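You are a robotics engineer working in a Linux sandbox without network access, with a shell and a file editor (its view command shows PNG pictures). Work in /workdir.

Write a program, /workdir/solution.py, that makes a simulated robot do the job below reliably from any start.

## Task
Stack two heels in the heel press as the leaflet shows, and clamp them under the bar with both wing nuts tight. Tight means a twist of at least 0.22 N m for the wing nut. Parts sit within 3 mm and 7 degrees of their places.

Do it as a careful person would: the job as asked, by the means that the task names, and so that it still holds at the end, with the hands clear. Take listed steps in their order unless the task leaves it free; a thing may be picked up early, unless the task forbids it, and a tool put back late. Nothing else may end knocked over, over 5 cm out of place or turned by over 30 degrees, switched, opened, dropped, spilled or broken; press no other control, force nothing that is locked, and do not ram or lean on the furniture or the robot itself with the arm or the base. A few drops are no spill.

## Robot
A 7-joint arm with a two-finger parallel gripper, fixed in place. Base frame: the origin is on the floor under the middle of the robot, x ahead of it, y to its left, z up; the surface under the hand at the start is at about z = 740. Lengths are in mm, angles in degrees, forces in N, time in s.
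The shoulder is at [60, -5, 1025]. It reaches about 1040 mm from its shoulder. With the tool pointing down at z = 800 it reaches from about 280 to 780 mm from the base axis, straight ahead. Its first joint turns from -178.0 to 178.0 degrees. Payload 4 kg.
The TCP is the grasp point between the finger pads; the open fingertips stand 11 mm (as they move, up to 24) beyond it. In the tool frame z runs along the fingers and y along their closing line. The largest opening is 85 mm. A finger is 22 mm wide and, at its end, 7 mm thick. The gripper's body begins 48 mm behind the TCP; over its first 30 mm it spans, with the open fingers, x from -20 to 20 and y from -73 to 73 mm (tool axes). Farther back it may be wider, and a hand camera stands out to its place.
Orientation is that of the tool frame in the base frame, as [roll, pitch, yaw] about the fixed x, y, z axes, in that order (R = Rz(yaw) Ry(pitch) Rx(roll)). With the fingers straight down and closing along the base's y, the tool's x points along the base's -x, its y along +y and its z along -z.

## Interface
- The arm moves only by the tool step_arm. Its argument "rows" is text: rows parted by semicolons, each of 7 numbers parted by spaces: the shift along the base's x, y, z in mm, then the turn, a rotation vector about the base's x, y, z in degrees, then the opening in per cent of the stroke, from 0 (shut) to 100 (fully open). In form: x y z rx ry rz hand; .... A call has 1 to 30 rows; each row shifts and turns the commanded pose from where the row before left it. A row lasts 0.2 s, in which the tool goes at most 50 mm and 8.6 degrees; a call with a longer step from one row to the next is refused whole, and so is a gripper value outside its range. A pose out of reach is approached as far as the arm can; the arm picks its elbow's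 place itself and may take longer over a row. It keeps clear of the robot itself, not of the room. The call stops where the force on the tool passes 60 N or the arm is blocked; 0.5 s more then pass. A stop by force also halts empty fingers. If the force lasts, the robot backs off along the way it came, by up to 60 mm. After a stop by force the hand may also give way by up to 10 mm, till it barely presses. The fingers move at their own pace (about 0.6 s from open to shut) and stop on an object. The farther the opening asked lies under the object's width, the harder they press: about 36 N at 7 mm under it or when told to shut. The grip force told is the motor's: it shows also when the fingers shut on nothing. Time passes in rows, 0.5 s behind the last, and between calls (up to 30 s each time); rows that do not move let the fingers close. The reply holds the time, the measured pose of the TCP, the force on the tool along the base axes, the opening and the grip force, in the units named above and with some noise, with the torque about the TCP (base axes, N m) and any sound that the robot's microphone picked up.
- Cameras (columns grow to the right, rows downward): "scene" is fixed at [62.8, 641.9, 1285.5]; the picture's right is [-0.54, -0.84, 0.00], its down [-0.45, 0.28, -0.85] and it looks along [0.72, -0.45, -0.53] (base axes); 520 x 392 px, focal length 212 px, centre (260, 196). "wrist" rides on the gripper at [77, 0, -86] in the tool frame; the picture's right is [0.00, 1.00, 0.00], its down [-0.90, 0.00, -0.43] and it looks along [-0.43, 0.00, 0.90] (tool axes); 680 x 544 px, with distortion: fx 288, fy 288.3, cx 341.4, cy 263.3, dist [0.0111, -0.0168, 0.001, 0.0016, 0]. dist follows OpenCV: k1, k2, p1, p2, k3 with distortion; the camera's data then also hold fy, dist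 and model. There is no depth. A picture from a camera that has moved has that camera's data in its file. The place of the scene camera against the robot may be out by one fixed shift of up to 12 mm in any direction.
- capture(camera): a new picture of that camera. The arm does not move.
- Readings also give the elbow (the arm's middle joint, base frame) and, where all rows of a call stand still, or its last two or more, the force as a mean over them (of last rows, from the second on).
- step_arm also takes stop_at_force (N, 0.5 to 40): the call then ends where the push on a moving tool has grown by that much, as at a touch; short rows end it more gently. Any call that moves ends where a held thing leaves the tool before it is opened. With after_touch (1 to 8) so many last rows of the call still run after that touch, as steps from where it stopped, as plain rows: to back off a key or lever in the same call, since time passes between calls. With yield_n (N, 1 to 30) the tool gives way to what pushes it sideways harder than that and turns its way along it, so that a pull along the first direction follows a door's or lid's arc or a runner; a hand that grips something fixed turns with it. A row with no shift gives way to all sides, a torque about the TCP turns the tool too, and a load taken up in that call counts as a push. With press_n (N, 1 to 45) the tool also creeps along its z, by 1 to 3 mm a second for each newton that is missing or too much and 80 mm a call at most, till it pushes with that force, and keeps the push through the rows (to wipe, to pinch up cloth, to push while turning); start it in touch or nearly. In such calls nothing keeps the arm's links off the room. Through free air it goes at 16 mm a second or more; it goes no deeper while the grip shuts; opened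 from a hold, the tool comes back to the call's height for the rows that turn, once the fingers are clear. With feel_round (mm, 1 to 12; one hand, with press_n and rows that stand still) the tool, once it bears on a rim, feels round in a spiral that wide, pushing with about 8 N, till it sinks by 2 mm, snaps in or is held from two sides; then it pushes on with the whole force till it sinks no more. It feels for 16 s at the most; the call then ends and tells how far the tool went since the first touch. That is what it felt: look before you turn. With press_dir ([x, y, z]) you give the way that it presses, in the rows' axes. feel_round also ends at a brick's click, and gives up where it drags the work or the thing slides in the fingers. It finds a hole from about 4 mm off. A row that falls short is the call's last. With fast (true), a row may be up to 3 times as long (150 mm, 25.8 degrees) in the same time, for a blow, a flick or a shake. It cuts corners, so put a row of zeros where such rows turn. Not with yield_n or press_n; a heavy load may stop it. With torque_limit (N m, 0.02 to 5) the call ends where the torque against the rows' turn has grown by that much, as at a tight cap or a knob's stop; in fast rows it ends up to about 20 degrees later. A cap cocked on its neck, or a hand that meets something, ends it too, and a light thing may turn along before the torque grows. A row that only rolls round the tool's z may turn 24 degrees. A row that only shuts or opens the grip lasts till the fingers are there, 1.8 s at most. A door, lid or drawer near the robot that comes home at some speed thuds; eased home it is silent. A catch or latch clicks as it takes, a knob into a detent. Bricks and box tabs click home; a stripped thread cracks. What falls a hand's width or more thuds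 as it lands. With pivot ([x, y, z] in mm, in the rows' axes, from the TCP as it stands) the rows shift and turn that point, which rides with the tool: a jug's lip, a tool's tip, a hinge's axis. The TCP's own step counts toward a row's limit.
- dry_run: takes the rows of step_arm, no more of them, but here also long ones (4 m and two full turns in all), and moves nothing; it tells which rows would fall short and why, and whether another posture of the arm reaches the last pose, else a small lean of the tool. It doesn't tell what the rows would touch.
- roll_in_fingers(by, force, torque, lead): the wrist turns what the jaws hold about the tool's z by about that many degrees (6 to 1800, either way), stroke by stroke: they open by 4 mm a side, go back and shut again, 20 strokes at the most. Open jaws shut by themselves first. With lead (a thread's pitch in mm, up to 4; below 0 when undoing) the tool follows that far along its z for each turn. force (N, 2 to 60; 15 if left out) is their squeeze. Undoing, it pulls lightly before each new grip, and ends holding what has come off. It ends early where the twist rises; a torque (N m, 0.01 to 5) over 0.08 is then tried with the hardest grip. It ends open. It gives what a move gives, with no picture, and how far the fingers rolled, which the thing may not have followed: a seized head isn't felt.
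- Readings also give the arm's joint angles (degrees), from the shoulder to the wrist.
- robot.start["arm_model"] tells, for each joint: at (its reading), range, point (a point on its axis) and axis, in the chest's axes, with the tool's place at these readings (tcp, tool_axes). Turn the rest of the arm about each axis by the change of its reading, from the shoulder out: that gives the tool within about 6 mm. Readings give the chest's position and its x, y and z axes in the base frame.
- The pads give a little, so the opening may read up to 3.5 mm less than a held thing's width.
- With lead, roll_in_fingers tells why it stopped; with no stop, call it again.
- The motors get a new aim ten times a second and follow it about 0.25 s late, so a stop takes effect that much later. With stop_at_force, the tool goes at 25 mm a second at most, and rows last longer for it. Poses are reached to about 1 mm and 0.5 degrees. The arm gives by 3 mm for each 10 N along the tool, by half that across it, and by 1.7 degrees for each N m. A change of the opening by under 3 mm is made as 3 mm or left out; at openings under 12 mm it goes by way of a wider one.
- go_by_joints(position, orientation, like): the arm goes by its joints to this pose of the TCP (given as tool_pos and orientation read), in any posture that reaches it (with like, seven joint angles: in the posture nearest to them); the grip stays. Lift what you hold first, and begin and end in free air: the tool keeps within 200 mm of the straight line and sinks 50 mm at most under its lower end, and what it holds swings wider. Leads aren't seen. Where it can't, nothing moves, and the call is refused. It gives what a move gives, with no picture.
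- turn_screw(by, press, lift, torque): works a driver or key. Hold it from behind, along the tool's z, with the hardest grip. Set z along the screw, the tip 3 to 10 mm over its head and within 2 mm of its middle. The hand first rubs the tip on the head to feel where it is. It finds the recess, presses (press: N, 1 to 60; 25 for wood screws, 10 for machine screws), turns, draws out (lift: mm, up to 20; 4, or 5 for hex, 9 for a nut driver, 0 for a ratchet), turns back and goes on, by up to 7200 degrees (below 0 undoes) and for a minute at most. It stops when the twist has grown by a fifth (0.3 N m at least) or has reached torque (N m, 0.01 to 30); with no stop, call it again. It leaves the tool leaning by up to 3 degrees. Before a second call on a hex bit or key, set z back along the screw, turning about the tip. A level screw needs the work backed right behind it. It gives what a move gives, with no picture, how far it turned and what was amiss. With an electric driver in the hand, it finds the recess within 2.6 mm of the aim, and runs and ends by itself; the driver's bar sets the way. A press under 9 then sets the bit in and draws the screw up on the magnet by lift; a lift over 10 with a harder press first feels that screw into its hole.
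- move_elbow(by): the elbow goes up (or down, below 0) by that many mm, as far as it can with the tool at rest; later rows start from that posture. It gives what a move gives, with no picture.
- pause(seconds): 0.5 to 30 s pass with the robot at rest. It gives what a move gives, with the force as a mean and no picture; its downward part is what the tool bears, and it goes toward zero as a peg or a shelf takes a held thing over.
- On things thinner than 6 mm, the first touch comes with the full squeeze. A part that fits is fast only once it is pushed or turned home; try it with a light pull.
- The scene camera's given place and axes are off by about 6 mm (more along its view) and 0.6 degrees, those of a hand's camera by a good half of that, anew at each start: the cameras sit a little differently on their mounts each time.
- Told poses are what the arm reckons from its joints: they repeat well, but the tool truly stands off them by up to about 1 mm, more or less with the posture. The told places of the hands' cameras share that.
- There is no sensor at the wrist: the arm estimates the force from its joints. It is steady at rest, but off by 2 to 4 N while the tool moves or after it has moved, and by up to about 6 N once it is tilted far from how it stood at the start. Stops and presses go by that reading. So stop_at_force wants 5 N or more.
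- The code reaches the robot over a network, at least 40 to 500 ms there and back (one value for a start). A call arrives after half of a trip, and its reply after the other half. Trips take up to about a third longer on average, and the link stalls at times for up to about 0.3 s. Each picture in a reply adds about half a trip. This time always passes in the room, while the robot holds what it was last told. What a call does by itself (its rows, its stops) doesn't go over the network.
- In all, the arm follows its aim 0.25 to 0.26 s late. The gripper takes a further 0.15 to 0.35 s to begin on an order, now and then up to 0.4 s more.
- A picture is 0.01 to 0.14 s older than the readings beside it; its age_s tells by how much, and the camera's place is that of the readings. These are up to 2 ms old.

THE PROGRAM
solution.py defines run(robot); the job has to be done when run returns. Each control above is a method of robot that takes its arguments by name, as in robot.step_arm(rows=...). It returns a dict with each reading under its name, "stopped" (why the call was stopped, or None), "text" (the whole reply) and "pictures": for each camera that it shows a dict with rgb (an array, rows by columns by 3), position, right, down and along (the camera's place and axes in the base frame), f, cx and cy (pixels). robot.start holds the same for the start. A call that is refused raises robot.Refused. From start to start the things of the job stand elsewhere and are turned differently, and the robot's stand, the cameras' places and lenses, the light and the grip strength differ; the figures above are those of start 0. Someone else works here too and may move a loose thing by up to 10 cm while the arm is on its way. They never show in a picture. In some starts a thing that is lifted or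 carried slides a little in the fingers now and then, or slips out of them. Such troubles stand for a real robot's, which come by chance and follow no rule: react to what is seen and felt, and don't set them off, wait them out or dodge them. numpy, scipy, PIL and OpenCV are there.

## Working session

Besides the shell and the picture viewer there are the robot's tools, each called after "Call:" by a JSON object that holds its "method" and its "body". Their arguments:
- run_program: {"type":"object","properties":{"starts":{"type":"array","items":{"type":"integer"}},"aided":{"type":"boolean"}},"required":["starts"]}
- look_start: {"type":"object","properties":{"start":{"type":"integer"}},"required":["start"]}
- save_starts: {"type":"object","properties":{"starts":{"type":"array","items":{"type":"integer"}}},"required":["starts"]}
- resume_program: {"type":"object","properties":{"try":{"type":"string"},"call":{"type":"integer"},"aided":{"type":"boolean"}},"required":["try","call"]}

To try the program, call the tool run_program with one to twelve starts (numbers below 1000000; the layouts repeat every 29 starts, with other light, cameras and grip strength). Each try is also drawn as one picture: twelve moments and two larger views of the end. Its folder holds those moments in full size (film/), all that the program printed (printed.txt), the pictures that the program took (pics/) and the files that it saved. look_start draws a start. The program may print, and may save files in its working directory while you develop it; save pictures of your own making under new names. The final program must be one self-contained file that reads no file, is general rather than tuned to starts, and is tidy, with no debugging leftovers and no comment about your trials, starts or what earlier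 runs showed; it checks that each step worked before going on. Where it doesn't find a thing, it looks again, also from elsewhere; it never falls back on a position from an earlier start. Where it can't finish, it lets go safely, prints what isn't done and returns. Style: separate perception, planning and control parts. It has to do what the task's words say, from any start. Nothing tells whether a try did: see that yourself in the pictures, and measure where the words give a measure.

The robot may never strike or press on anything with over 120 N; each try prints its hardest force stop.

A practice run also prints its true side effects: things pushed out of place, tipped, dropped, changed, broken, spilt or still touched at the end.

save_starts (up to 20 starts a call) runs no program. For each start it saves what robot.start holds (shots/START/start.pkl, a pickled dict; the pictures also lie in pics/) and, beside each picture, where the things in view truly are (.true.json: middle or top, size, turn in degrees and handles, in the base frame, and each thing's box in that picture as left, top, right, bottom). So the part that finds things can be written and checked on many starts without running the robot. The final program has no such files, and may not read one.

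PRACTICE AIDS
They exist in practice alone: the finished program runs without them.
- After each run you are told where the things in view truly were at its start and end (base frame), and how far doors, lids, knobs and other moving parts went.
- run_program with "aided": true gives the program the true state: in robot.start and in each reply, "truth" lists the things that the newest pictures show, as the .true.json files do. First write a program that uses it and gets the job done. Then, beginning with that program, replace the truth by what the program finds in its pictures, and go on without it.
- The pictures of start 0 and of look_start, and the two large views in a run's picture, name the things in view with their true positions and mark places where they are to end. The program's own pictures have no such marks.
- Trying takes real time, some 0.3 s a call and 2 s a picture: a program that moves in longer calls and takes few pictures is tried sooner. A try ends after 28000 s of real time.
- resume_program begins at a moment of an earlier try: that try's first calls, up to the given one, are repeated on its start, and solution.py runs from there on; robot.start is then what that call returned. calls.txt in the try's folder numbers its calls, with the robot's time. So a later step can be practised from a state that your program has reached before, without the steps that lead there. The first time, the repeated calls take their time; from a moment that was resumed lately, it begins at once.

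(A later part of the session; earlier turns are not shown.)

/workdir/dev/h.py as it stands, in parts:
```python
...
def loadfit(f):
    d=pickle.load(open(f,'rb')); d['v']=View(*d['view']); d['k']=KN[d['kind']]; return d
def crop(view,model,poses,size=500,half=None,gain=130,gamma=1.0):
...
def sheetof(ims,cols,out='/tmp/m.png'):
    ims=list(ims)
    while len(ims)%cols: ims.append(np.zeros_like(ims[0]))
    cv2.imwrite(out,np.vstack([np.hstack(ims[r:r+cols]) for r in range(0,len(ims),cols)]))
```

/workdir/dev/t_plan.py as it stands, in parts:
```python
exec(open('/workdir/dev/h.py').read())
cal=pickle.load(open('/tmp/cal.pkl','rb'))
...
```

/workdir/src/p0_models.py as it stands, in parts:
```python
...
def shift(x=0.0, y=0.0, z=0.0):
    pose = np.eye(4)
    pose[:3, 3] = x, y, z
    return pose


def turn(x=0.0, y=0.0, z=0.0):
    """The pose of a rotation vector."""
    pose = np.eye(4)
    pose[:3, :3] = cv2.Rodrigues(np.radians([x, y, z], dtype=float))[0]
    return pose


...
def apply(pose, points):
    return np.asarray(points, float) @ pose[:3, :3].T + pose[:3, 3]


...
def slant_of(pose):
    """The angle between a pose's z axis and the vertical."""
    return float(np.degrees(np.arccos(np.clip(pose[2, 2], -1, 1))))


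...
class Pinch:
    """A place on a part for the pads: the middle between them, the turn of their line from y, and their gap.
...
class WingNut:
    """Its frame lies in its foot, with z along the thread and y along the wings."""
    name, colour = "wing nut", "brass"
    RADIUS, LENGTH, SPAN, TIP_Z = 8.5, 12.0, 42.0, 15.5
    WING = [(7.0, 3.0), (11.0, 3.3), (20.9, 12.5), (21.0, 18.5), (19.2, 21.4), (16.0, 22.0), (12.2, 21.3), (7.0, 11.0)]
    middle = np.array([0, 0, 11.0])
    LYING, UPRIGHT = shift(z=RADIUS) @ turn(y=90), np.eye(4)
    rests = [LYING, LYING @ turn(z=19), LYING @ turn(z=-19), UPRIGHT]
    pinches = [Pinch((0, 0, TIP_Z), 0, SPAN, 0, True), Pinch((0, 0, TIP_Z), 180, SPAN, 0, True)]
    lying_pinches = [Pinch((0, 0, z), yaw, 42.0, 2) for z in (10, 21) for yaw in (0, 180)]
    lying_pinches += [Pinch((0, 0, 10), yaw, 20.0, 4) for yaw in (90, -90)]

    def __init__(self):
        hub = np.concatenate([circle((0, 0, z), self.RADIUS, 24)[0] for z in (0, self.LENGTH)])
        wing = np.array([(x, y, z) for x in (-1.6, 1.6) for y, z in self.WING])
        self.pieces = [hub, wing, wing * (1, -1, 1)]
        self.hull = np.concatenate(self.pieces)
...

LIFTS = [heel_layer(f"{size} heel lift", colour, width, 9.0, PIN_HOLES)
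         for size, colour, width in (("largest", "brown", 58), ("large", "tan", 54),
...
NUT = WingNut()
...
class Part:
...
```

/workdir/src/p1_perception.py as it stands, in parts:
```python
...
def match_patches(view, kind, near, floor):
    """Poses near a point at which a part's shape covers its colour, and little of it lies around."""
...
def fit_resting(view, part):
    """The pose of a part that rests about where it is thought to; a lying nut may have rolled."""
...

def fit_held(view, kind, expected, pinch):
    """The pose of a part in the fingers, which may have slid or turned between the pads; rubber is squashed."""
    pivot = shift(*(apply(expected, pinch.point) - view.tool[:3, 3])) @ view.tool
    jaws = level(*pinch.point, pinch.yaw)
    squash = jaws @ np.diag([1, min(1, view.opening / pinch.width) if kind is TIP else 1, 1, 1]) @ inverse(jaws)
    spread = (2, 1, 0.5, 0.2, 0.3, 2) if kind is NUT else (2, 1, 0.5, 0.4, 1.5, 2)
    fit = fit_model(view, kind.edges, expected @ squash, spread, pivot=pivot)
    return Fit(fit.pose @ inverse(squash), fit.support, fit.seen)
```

View /tmp/m.png

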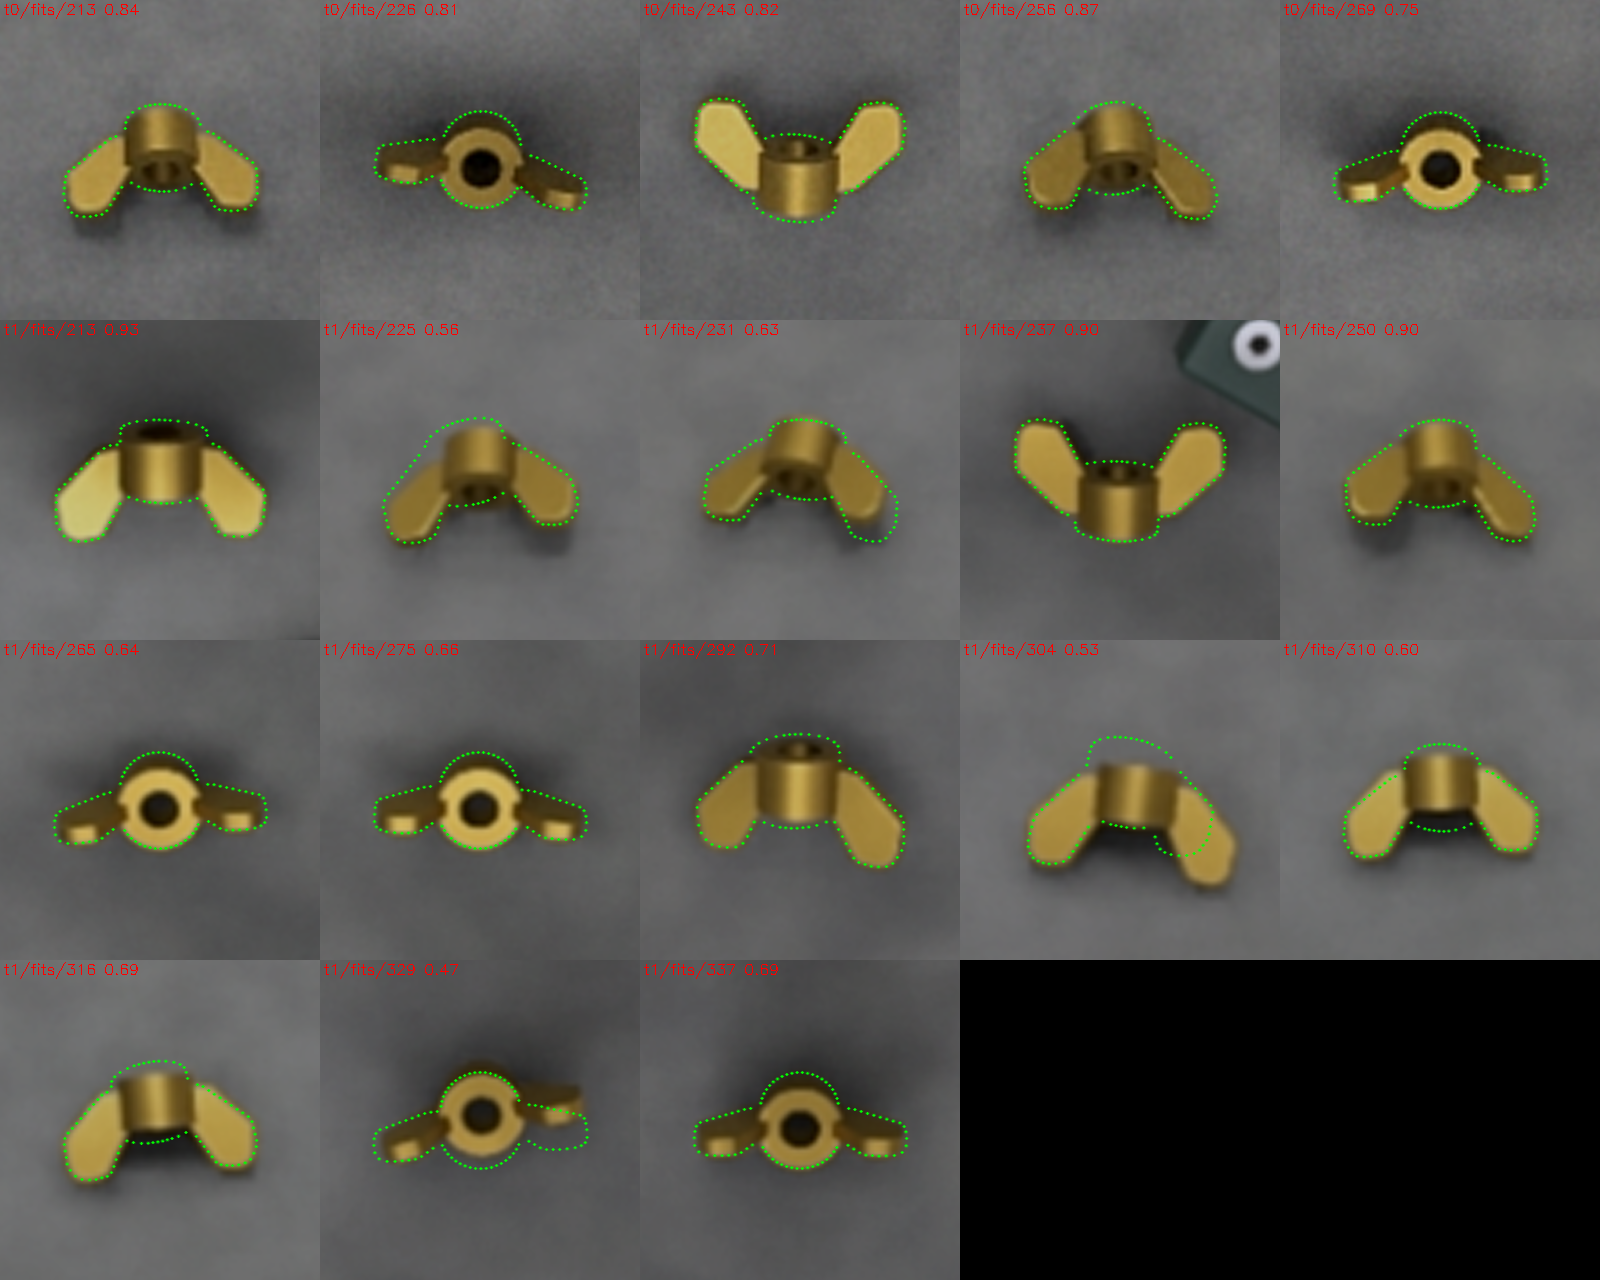

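```bash
cd /workdir; python3 - <<'EOF'
import re
p='src/p0_models.py'; s=open(p).read()
s=s.replace("""    rests = [LYING, LYING @ turn(z=19), LYING @ turn(z=-19), UPRIGHT]
""","""    ON_WINGS = shift(z=13.9) @ turn(y=125)
    rests = [LYING, LYING @ turn(z=19), LYING @ turn(z=-19), ON_WINGS, UPRIGHT]
""")
open(p,'w').write(s)
EOF
cat > /tmp/a.py <<'EOF'
exec(open('/workdir/dev/h.py').read())
for r in NUT.rests: print(apply(r,NUT.hull)[:,2].min())
ims=[]
def chan(v,mode):
    red, green, blue = np.moveaxis(cv2.GaussianBlur(v.rgb, (0, 0), 0.7), -1, 0)
    v.channels[...,3]={0:1.5*(green-blue),1:2.5*(green-blue)/(green+blue+0.4),2:2*(green-blue)/(green+blue+0.1),3:1.2*(red-blue)/(red+blue+0.2)}[mode]
for f in sorted(glob.glob('/workdir/runs/021_start*/fits/*rest.pkl')):
    d=loadfit(f)
    if d['k'] is NUT:
        v=d['v']; near=apply(d['expected'],NUT.middle); t=time.time()
        G=[(s,g) for s,g in match_patches(v,NUT,near,740) if np.linalg.norm(apply(g,NUT.middle)-near)<20]
        print(f[-20:-9],'patch',np.array([s for s,g in G]),'%.2f'%(time.time()-t))
        for mode in (0,1,2,3):
            chan(v,mode); F=[fit_resting(v,Part(NUT,g)) for s,g in G]
            print('    ',mode,np.array([x.support for x in F]))
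            if mode==1: best=max(F,key=lambda x:x.support)
        im=crop(v,NUT.edges,[best.pose],size=320,gain=130,gamma=0.6); cv2.putText(im,f[-20:-9]+' %.2f %.0f'%(best.support,slant_of(best.pose)),(3,14),0,0.5,(0,0,255)); ims.append(im)
sheetof(ims[:20],5)
EOF
python3 /tmp/a.py
```

```text
0.07271867832261236
0.01585421341412996
0.01585421341412996
-0.029324870585401897
0.0
t0/fits/213 patch [0.81 0.73 0.77 0.79 0.54] 0.41
     0 [0.87 0.83 0.85 0.72 0.35]
     1 [0.9  0.9  0.9  0.7  0.37]
     2 [0.89 0.85 0.85 0.72 0.35]
     3 [0.89 0.88 0.89 0.68 0.36]
t0/fits/226 patch [0.57 0.57 0.55 0.73 0.76] 0.39
     0 [0.29 0.27 0.26 0.54 0.79]
     1 [0.35 0.4  0.34 0.58 0.72]
     2 [0.35 0.4  0.35 0.59 0.71]
     3 [0.26 0.48 0.27 0.62 0.84]
t0/fits/243 patch [0.84 0.81 0.84 0.86 0.56] 0.40
     0 [0.82 0.82 0.88 0.94 0.28]
     1 [0.83 0.84 0.87 0.81 0.32]
     2 [0.8  0.81 0.82 0.74 0.33]
     3 [0.83 0.84 0.79 0.76 0.32]
t0/fits/256 patch [0.72 0.67 0.79 0.77 0.54] 0.41
     0 [0.87 0.71 0.87 0.68 0.33]
     1 [0.88 0.81 0.92 0.73 0.3 ]
     2 [0.88 0.82 0.91 0.75 0.32]
     3 [0.92 0.91 0.95 0.72 0.34]
t0/fits/269 patch [0.56 0.56 0.57 0.57 0.72 0.76] 0.41
     0 [0.28 0.31 0.28 0.3  0.48 0.79]
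     1 [0.35 0.39 0.45 0.35 0.58 0.74]
     2 [0.49 0.44 0.34 0.45 0.58 0.75]
     3 [0.31 0.44 0.45 0.46 0.57 0.85]
t1/fits/213 patch [0.8  0.79 0.8  0.67 0.6 ] 0.39
     0 [0.91 0.87 0.91 0.5  0.26]
     1 [0.7  0.71 0.71 0.56 0.43]
     2 [0.67 0.67 0.64 0.52 0.44]
     3 [0.63 0.62 0.61 0.49 0.45]
t1/fits/225 patch [0.78 0.77 0.77 0.75 0.78 0.51] 0.38
     0 [0.81 0.81 0.81 0.73 0.57 0.31]
     1 [0.82 0.81 0.82 0.61 0.73 0.28]
     2 [0.8  0.8  0.8  0.58 0.74 0.28]
     3 [0.86 0.84 0.84 0.8  0.71 0.28]
t1/fits/231 patch [0.73 0.76 0.72 0.71 0.5 ] 0.39
     0 [0.8  0.83 0.82 0.62 0.29]
     1 [0.83 0.83 0.74 0.68 0.34]
     2 [0.8  0.81 0.59 0.69 0.34]
     3 [0.89 0.9  0.86 0.66 0.33]
t1/fits/237 patch [0.88 0.81 0.85 0.85 0.53] 0.39
     0 [0.85 0.81 0.85 0.93 0.28]
     1 [0.74 0.77 0.77 0.74 0.19]
     2 [0.68 0.71 0.7  0.62 0.2 ]
     3 [0.7  0.74 0.74 0.65 0.21]
t1/fits/250 patch [0.71 0.64 0.64 0.78 0.73 0.58] 0.41
     0 [0.82 0.86 0.86 0.85 0.72 0.34]
     1 [0.9  0.79 0.79 0.87 0.71 0.4 ]
     2 [0.89 0.81 0.8  0.85 0.7  0.32]
     3 [0.94 0.89 0.89 0.9  0.69 0.31]
t1/fits/265 patch [0.57 0.55 0.57 0.57 0.57 0.76 0.8 ] 0.43
     0 [0.28 0.5  0.26 0.27 0.28 0.56 0.62]
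     1 [0.49 0.47 0.49 0.48 0.47 0.6  0.71]
     2 [0.51 0.52 0.34 0.44 0.47 0.62 0.73]
     3 [0.52 0.59 0.32 0.32 0.45 0.62 0.85]
t1/fits/275 patch [0.57 0.57 0.58 0.55 0.75 0.81] 0.40
     0 [0.26 0.28 0.32 0.23 0.52 0.64]
     1 [0.34 0.47 0.46 0.46 0.6  0.74]
     2 [0.33 0.48 0.41 0.34 0.62 0.74]
     3 [0.31 0.31 0.51 0.28 0.63 0.86]
t1/fits/292 patch [0.81 0.83 0.83 0.8  0.68 0.59] 0.40
     0 [0.92 0.84 0.85 0.8  0.54 0.27]
     1 [0.82 0.8  0.8  0.85 0.48 0.3 ]
     2 [0.81 0.79 0.79 0.81 0.59 0.34]
     3 [0.85 0.81 0.82 0.8  0.45 0.29]
t1/fits/304 patch [0.8  0.7  0.81 0.84 0.49 0.52] 0.46
     0 [0.65 0.7  0.65 0.95 0.27 0.22]
     1 [0.55 0.63 0.58 0.85 0.22 0.18]
     2 [0.55 0.65 0.6  0.72 0.23 0.27]
     3 [0.52 0.62 0.55 0.68 0.23 0.25]
t1/fits/310 patch [0.78 0.75 0.78 0.78 0.84 0.5 ] 0.45
     0 [0.62 0.69 0.67 0.67 0.96 0.41]
     1 [0.55 0.57 0.59 0.59 0.69 0.3 ]
     2 [0.54 0.57 0.6  0.6  0.66 0.3 ]
     3 [0.58 0.56 0.54 0.55 0.68 0.25]
t1/fits/316 patch [0.8  0.75 0.78 0.86 0.48 0.49] 0.41
     0 [0.62 0.69 0.69 0.94 0.38 0.27]
     1 [0.55 0.57 0.58 0.7  0.28 0.32]
     2 [0.55 0.57 0.6  0.65 0.26 0.33]
     3 [0.55 0.55 0.6  0.67 0.26 0.27]
t1/fits/329 patch [0.54 0.58 0.58 0.69 0.8 ] 0.42
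     0 [0.29 0.32 0.31 0.44 0.65]
     1 [0.43 0.32 0.32 0.48 0.72]
     2 [0.3  0.48 0.34 0.48 0.79]
     3 [0.47 0.48 0.42 0.48 0.9 ]
t1/fits/337 patch [0.57 0.56 0.57 0.75 0.8 ] 0.43
     0 [0.3  0.26 0.33 0.53 0.64]
     1 [0.43 0.44 0.41 0.52 0.73]
     2 [0.44 0.47 0.41 0.55 0.77]
     3 [0.3  0.51 0.39 0.59 0.87]
```

View /tmp/m.png

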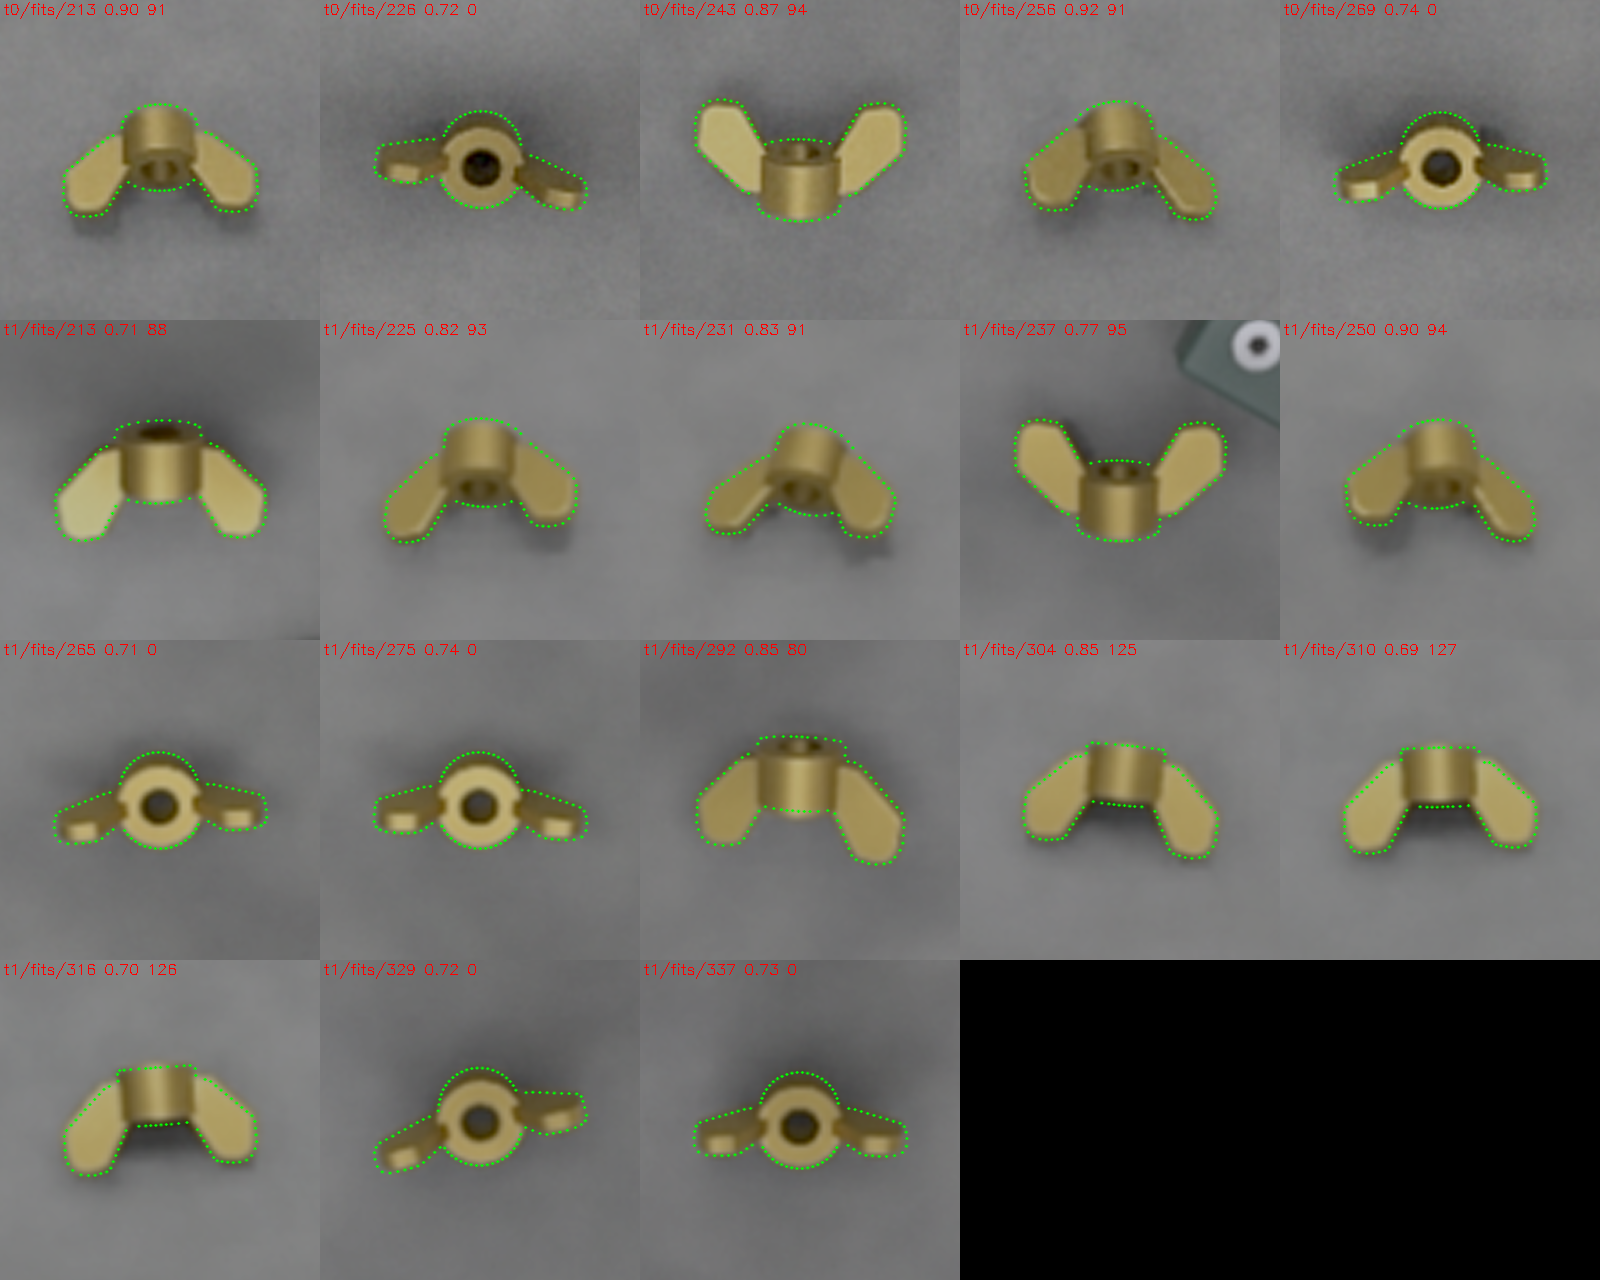

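```bash
cd /workdir; cat > /tmp/a.py <<'EOF'
exec(open('/workdir/dev/h.py').read())
modes=[lambda r,g,b:1.5*(g-b),lambda r,g,b:1.0*(r-b),lambda r,g,b:1.2*(r-b)/(r+b+0.2),lambda r,g,b:2*(r-b)/(r+b+0.7),lambda r,g,b:3*(r-b)/(r+b+1.5),lambda r,g,b:2*((r+g)/2-b)/((r+g)/2+b+0.7),lambda r,g,b:np.minimum(r-b,0.45)*2,lambda r,g,b:np.tanh((r-b)/0.5)]
def chan(v,mode):
    v.channels[...,3]=modes[mode](*np.moveaxis(cv2.GaussianBlur(v.rgb, (0, 0), 0.7), -1, 0))
R=[]
for f in sorted(glob.glob('/workdir/runs/021_start*/fits/*.pkl')):
    d=loadfit(f)
    if d['k'] is NUT:
        v=d['v']; near=apply(d['expected'],NUT.middle); row=[]
        if 'rest' in f:
            G=[(s,g) for s,g in match_patches(v,NUT,near,740) if np.linalg.norm(apply(g,NUT.middle)-near)<20]
            top=max(s for s,g in G); G=[(s,g) for s,g in G if s>top-0.12]
        for mode in range(len(modes)):
            chan(v,mode)
            if 'rest' in f: best=max((fit_resting(v,Part(NUT,g)) for s,g in G),key=lambda x:x.support)
            else: best=fit_held(v,NUT,d['expected'],Pinch(**d['pinch']))
            row.append(best.support)
        print(f[-20:-4],np.array(row),'%.0f'%slant_of(best.pose)); R.append(row)
print(np.mean(R,0),np.min(R,0))
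EOF
python3 /tmp/a.py
```

```text
t0/fits/213_rest [0.87 0.93 0.89 0.94 0.95 0.93 1.   1.  ] 91
t0/fits/219_held [0.7  0.71 0.67 0.72 0.72 0.71 0.83 0.84] 90
t0/fits/226_rest [0.79 0.84 0.84 0.86 0.86 0.8  0.91 1.  ] 0
t0/fits/233_held [0.97 0.96 0.79 0.79 0.84 0.76 0.87 0.83] 0
t0/fits/243_rest [0.94 0.96 0.84 0.86 0.92 0.87 0.9  0.93] 91
t0/fits/256_rest [0.87 0.87 0.95 0.95 0.95 0.95 0.97 0.98] 92
t0/fits/262_held [0.62 0.65 0.64 0.63 0.63 0.64 0.65 0.59] 86
t0/fits/269_rest [0.79 0.74 0.85 0.8  0.79 0.76 0.76 0.86] 0
t0/fits/276_held [0.96 0.96 0.86 0.86 0.88 0.83 0.91 0.92] 0
t1/fits/213_rest [0.91 0.99 0.63 0.76 0.88 0.79 0.81 0.83] 89
t1/fits/225_rest [0.81 0.85 0.86 0.89 0.91 0.86 0.95 0.95] 91
t1/fits/231_rest [0.83 0.85 0.9  0.92 0.91 0.87 0.99 0.97] 91
t1/fits/237_rest [0.93 0.95 0.74 0.79 0.86 0.82 0.83 0.89] 91
t1/fits/250_rest [0.85 0.86 0.94 0.95 0.95 0.94 0.96 0.95] 92
t1/fits/256_held [0.66 0.65 0.77 0.8  0.81 0.78 0.78 0.77] 94
t1/fits/265_rest [0.62 0.66 0.85 0.75 0.73 0.73 0.8  0.76] 0
t1/fits/275_rest [0.64 0.66 0.86 0.79 0.73 0.73 0.78 0.76] 0
t1/fits/282_held [0.97 0.97 0.63 0.71 0.69 0.64 0.94 0.87] 0
t1/fits/292_rest [0.92 0.95 0.85 0.89 0.87 0.89 0.91 0.92] 88
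t1/fits/304_rest [0.95 0.96 0.68 0.79 0.91 0.87 0.7  0.7 ] 125
t1/fits/310_rest [0.96 0.96 0.68 0.7  0.79 0.71 0.68 0.72] 127
t1/fits/316_rest [0.94 0.98 0.67 0.71 0.81 0.72 0.71 0.7 ] 127
t1/fits/322_held [0.72 0.75 0.71 0.71 0.69 0.71 0.6  0.59] 101
t1/fits/329_rest [0.65 0.66 0.9  0.8  0.79 0.78 0.78 0.85] 0
t1/fits/337_rest [0.64 0.69 0.87 0.81 0.75 0.76 0.77 0.87] 0
t1/fits/344_held [1.   1.   1.   1.   1.   1.   0.97 0.92] 0
[0.83 0.85 0.8  0.81 0.83 0.8  0.84 0.85] [0.62 0.65 0.63 0.63 0.63 0.64 0.6  0.59]
```

```bash
cd /workdir; for r in 021_start0 021_start1; do grep -hE "stacked|held|stop_a=10" runs/$r/log.txt | grep -v nut | cut -c1-125 | sed 's/ heel lift//; s/stop_a=10//; s/ T \[.*\] w/ w/'; echo; done | head -70
```

```text
[32] held largest sup 0.90 seen 0.95 moved [ 0.55  0.02 -0.19 -0.07  0.37 -0.05] w 59.1
[34]     pos [635.9, 46.2, 776.6] F [1.7, -0.3, -0.1] w 59.1 stopped in row 26: touch
[37] stacked largest sup 1.00 seen 1.00 moved [-0.05  0.31 -0.21 -0.06  0.   -0.23]
[60] held largest sup 0.86 seen 0.95 moved [0.35 0.19 0.23 0.08 0.21 0.06] w 59.1
[62]     pos [636.2, -46.6, 776.6] F [2.8, -0.1, 1.2] w 59.1 stopped in row 26: touch
[65] stacked largest sup 1.00 seen 1.00 moved [ 0.29 -0.05 -0.35  0.07  0.    0.11]
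[74] held large sup 0.89 seen 0.94 moved [-0.1   0.22  0.07 -0.22 -0.1   0.01] w 54.9
[76]     pos [634.7, 46.3, 786.5] F [-1.9, -0.5, 9.7] w 54.9 
[79] stacked large sup 0.99 seen 1.00 moved [ 0.67  0.25 -0.08  0.05 -0.    0.35]
[89] held large sup 0.85 seen 0.94 moved [-0.02  0.04  0.46  0.19 -0.19 -0.05] w 55.2
[91]     pos [634.6, -46.3, 786.4] F [1.8, 0.0, -0.2] w 55.2 stopped in row 22: touch
[94] stacked large sup 1.00 seen 1.00 moved [ 0.5  -0.56 -0.04 -0.04 -0.   -0.05]
[103] held medium sup 0.86 seen 0.94 moved [-0.12  0.22  0.42 -0.17 -0.19  0.01] w 50.8
[105]     pos [632.0, 46.1, 796.8] F [0.3, 0.7, 8.4] w 50.8 
[108] stacked medium sup 0.71 seen 1.00 moved [-0.59  1.49  0.57 -0.08  0.01  0.49]
[131] held medium sup 0.87 seen 0.94 moved [-0.18  0.23  0.36 -0.01  0.06  0.33] w 50.8
[133]     pos [631.6, -46.5, 797.1] F [0.6, -1.2, 1.4] w 50.8 stopped in row 17: touch
[136] stacked medium sup 0.66 seen 1.00 moved [-0.31  2.35  0.37 -0.05 -0.02  0.9 ]
[145] held small sup 0.94 seen 0.93 moved [-0.04  0.39  0.59  0.02 -0.48  0.12] w 46.8
[147]     pos [630.3, 45.9, 806.1] F [-0.9, -2.1, 8.8] w 46.8 
[150] stacked small sup 0.97 seen 1.00 moved [ 0.26  0.74 -0.3   0.02  0.01 -0.13]
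[160] held small sup 0.94 seen 0.93 moved [ 0.11  0.39  0.76  0.14 -0.23  0.09] w 46.8
[162]     pos [630.0, -46.2, 806.1] F [-1.1, 0.5, 9.4] w 46.8 
[165] stacked small sup 0.97 seen 1.00 moved [-0.19  0.07 -0.3   0.02  0.01 -0.12]
[175] held rubber heel tip sup 0.92 seen 0.90 moved [0.22 0.35 0.36 0.3  1.68 0.76] w 42.8
[177]     pos [629.4, 46.4, 815.8] F [-1.4, 0.1, 8.4] w 42.8 
[180] stacked rubber heel tip sup 0.94 seen 1.00 moved [ 0.    0.35 -0.52  0.01  0.02  1.01]
[190] held rubber heel tip sup 0.98 seen 0.92 moved [0.14 0.32 0.49 0.33 1.63 0.51] w 42.8
[192]     pos [629.0, -44.7, 816.3] F [-1.6, -0.5, 8.4] w 42.8 
[195] stacked rubber heel tip sup 0.99 seen 1.00 moved [ 0.08  0.31 -0.43  0.    0.01  0.68]
[205] held press bar sup 0.81 seen 0.52 moved [ 0.62  0.53  1.15 -0.23 -0.57 -0.16] w 27.9
[207]     pos [629.9, 11.9, 824.4] F [-2.1, 0.3, 5.6] w 27.9 
[210] stacked press bar sup 0.80 seen 0.90 moved [-0.   -1.22 -1.47 -0.03 -0.   -0.52]

[32] held largest sup 0.89 seen 0.95 moved [ 0.22 -0.03 -0.46  0.11  0.55 -0.16] w 59.2
[34]     pos [488.5, 411.6, 776.0] F [-1.0, -0.4, 3.2] w 59.2 stopped in row 26: touch
[37] stacked largest sup 0.99 seen 1.00 moved [ 0.07  0.62 -0.19 -0.03 -0.03 -0.02]
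[60] held largest sup 0.91 seen 0.95 moved [-0.48  0.1  -0.28 -0.08  0.5  -0.03] w 59.2
[62]     pos [552.9, 346.4, 775.8] F [-0.7, 0.1, 2.1] w 59.2 stopped in row 26: touch
[65] stacked largest sup 0.99 seen 1.00 moved [-0.03  0.06 -0.32  0.05  0.04  0.39]
[74] held large sup 0.98 seen 0.94 moved [-0.26 -0.13 -0.1  -0.1   0.26  0.08] w 55.2
[76]     pos [487.2, 409.9, 785.2] F [-0.8, -1.0, 1.8] w 55.2 stopped in row 22: touch
[79] stacked large sup 1.00 seen 1.00 moved [ 0.28  0.51  0.35 -0.   -0.01 -0.07]
[89] held large sup 0.89 seen 0.94 moved [ 0.19  0.13 -0.05 -0.12  0.2  -0.09] w 55.2
[91]     pos [552.4, 344.5, 785.6] F [-0.3, 0.9, 1.9] w 55.2 stopped in row 22: touch
[94] stacked large sup 0.97 seen 1.00 moved [0.48 0.41 0.08 0.03 0.02 0.28]
[103] held medium sup 0.85 seen 0.94 moved [-0.3  -0.06 -0.14 -0.16  0.26  0.1 ] w 50.8
[105]     pos [485.6, 408.7, 794.7] F [-0.9, 0.0, 3.1] w 50.8 stopped in row 17: touch
[108] stacked medium sup 0.64 seen 1.00 moved [ 2.06 -2.01  0.16  0.03 -0.   -0.5 ]
[131] held medium sup 0.80 seen 0.94 moved [ 0.21 -0.06 -0.42  0.03 -0.15 -0.02] w 50.8
[133]     pos [550.7, 343.4, 795.5] F [0.5, 0.0, 2.3] w 50.8 stopped in row 17: touch
[136] stacked medium sup 0.68 seen 1.00 moved [ 0.95 -0.21  0.24  0.01  0.02 -0.17]
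[145] held small sup 0.92 seen 0.93 moved [-0.69 -0.22  0.22 -0.17 -0.   -0.1 ] w 46.5
[147]     pos [485.3, 406.1, 805.5] F [-2.3, 0.5, 2.0] w 46.5 stopped in row 13: touch
[150] stacked small sup 0.95 seen 1.00 moved [ 0.64 -0.11  0.34  0.02  0.03  0.27]
[160] held small sup 0.99 seen 0.93 moved [ 0.23 -0.33  0.31 -0.02 -0.18 -0.16] w 46.5
[162]     pos [548.2, 342.5, 806.6] F [-0.9, -0.5, 1.6] w 46.5 stopped in row 13: touch
[165] stacked small sup 0.98 seen 1.00 moved [ 0.61  0.15  0.17  0.01  0.02 -0.26]
[175] held rubber heel tip sup 0.96 seen 0.90 moved [-0.9  -0.21  0.46 -0.32  1.61 -0.59] w 43.1
[177]     pos [484.8, 404.8, 814.8] F [-2.1, -2.2, 10.4] w 43.1 
[180] stacked rubber heel tip sup 1.00 seen 1.00 moved [ 0.62 -0.18 -0.64 -0.03 -0.01 -0.34]
[190] held rubber heel tip sup 0.69 seen 0.90 moved [-0.36 -0.21 -0.23 -0.16 -1.73 -0.11] w 43.1
[192]     pos [547.8, 341.3, 814.9] F [-0.3, -0.2, 2.4] w 43.1 stopped in row 8: touch
[195] stacked rubber heel tip sup 1.00 seen 1.00 moved [ 0.38  0.01 -0.52 -0.02  0.   -0.47]
[205] held press bar sup 0.97 seen 0.44 moved [ 0.95 -0.51  0.48  0.32 -0.66  0.34] w 27.9
[207]     pos [525.2, 364.9, 823.0] F [-0.8, -0.4, -0.5] w 27.9 stopped in row 16: touch
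[210] stacked press bar sup 0.90 seen 0.87 moved [-0.38  0.9  -1.36  0.03  0.02  0.41]
```

```bash
cd /workdir; cat > /tmp/a.py <<'EOF'
exec(open('/workdir/dev/h.py').read())
ims=[]
for f in ['0/fits/108_stack','1/fits/108_stack','1/fits/136_stack','1/fits/150_stack','1/fits/195_stack','1/fits/210_stack','1/fits/190_held','1/fits/175_held']:
    d=loadfit('/workdir/runs/021_start'+f+'.pkl')
    ims.append(crop(d['v'],d['k'].edges,[d['pose']],size=400,gain=130,gamma=0.7))
sheetof(ims,4)
EOF
python3 /tmp/a.py
```

```text
(no output)
```

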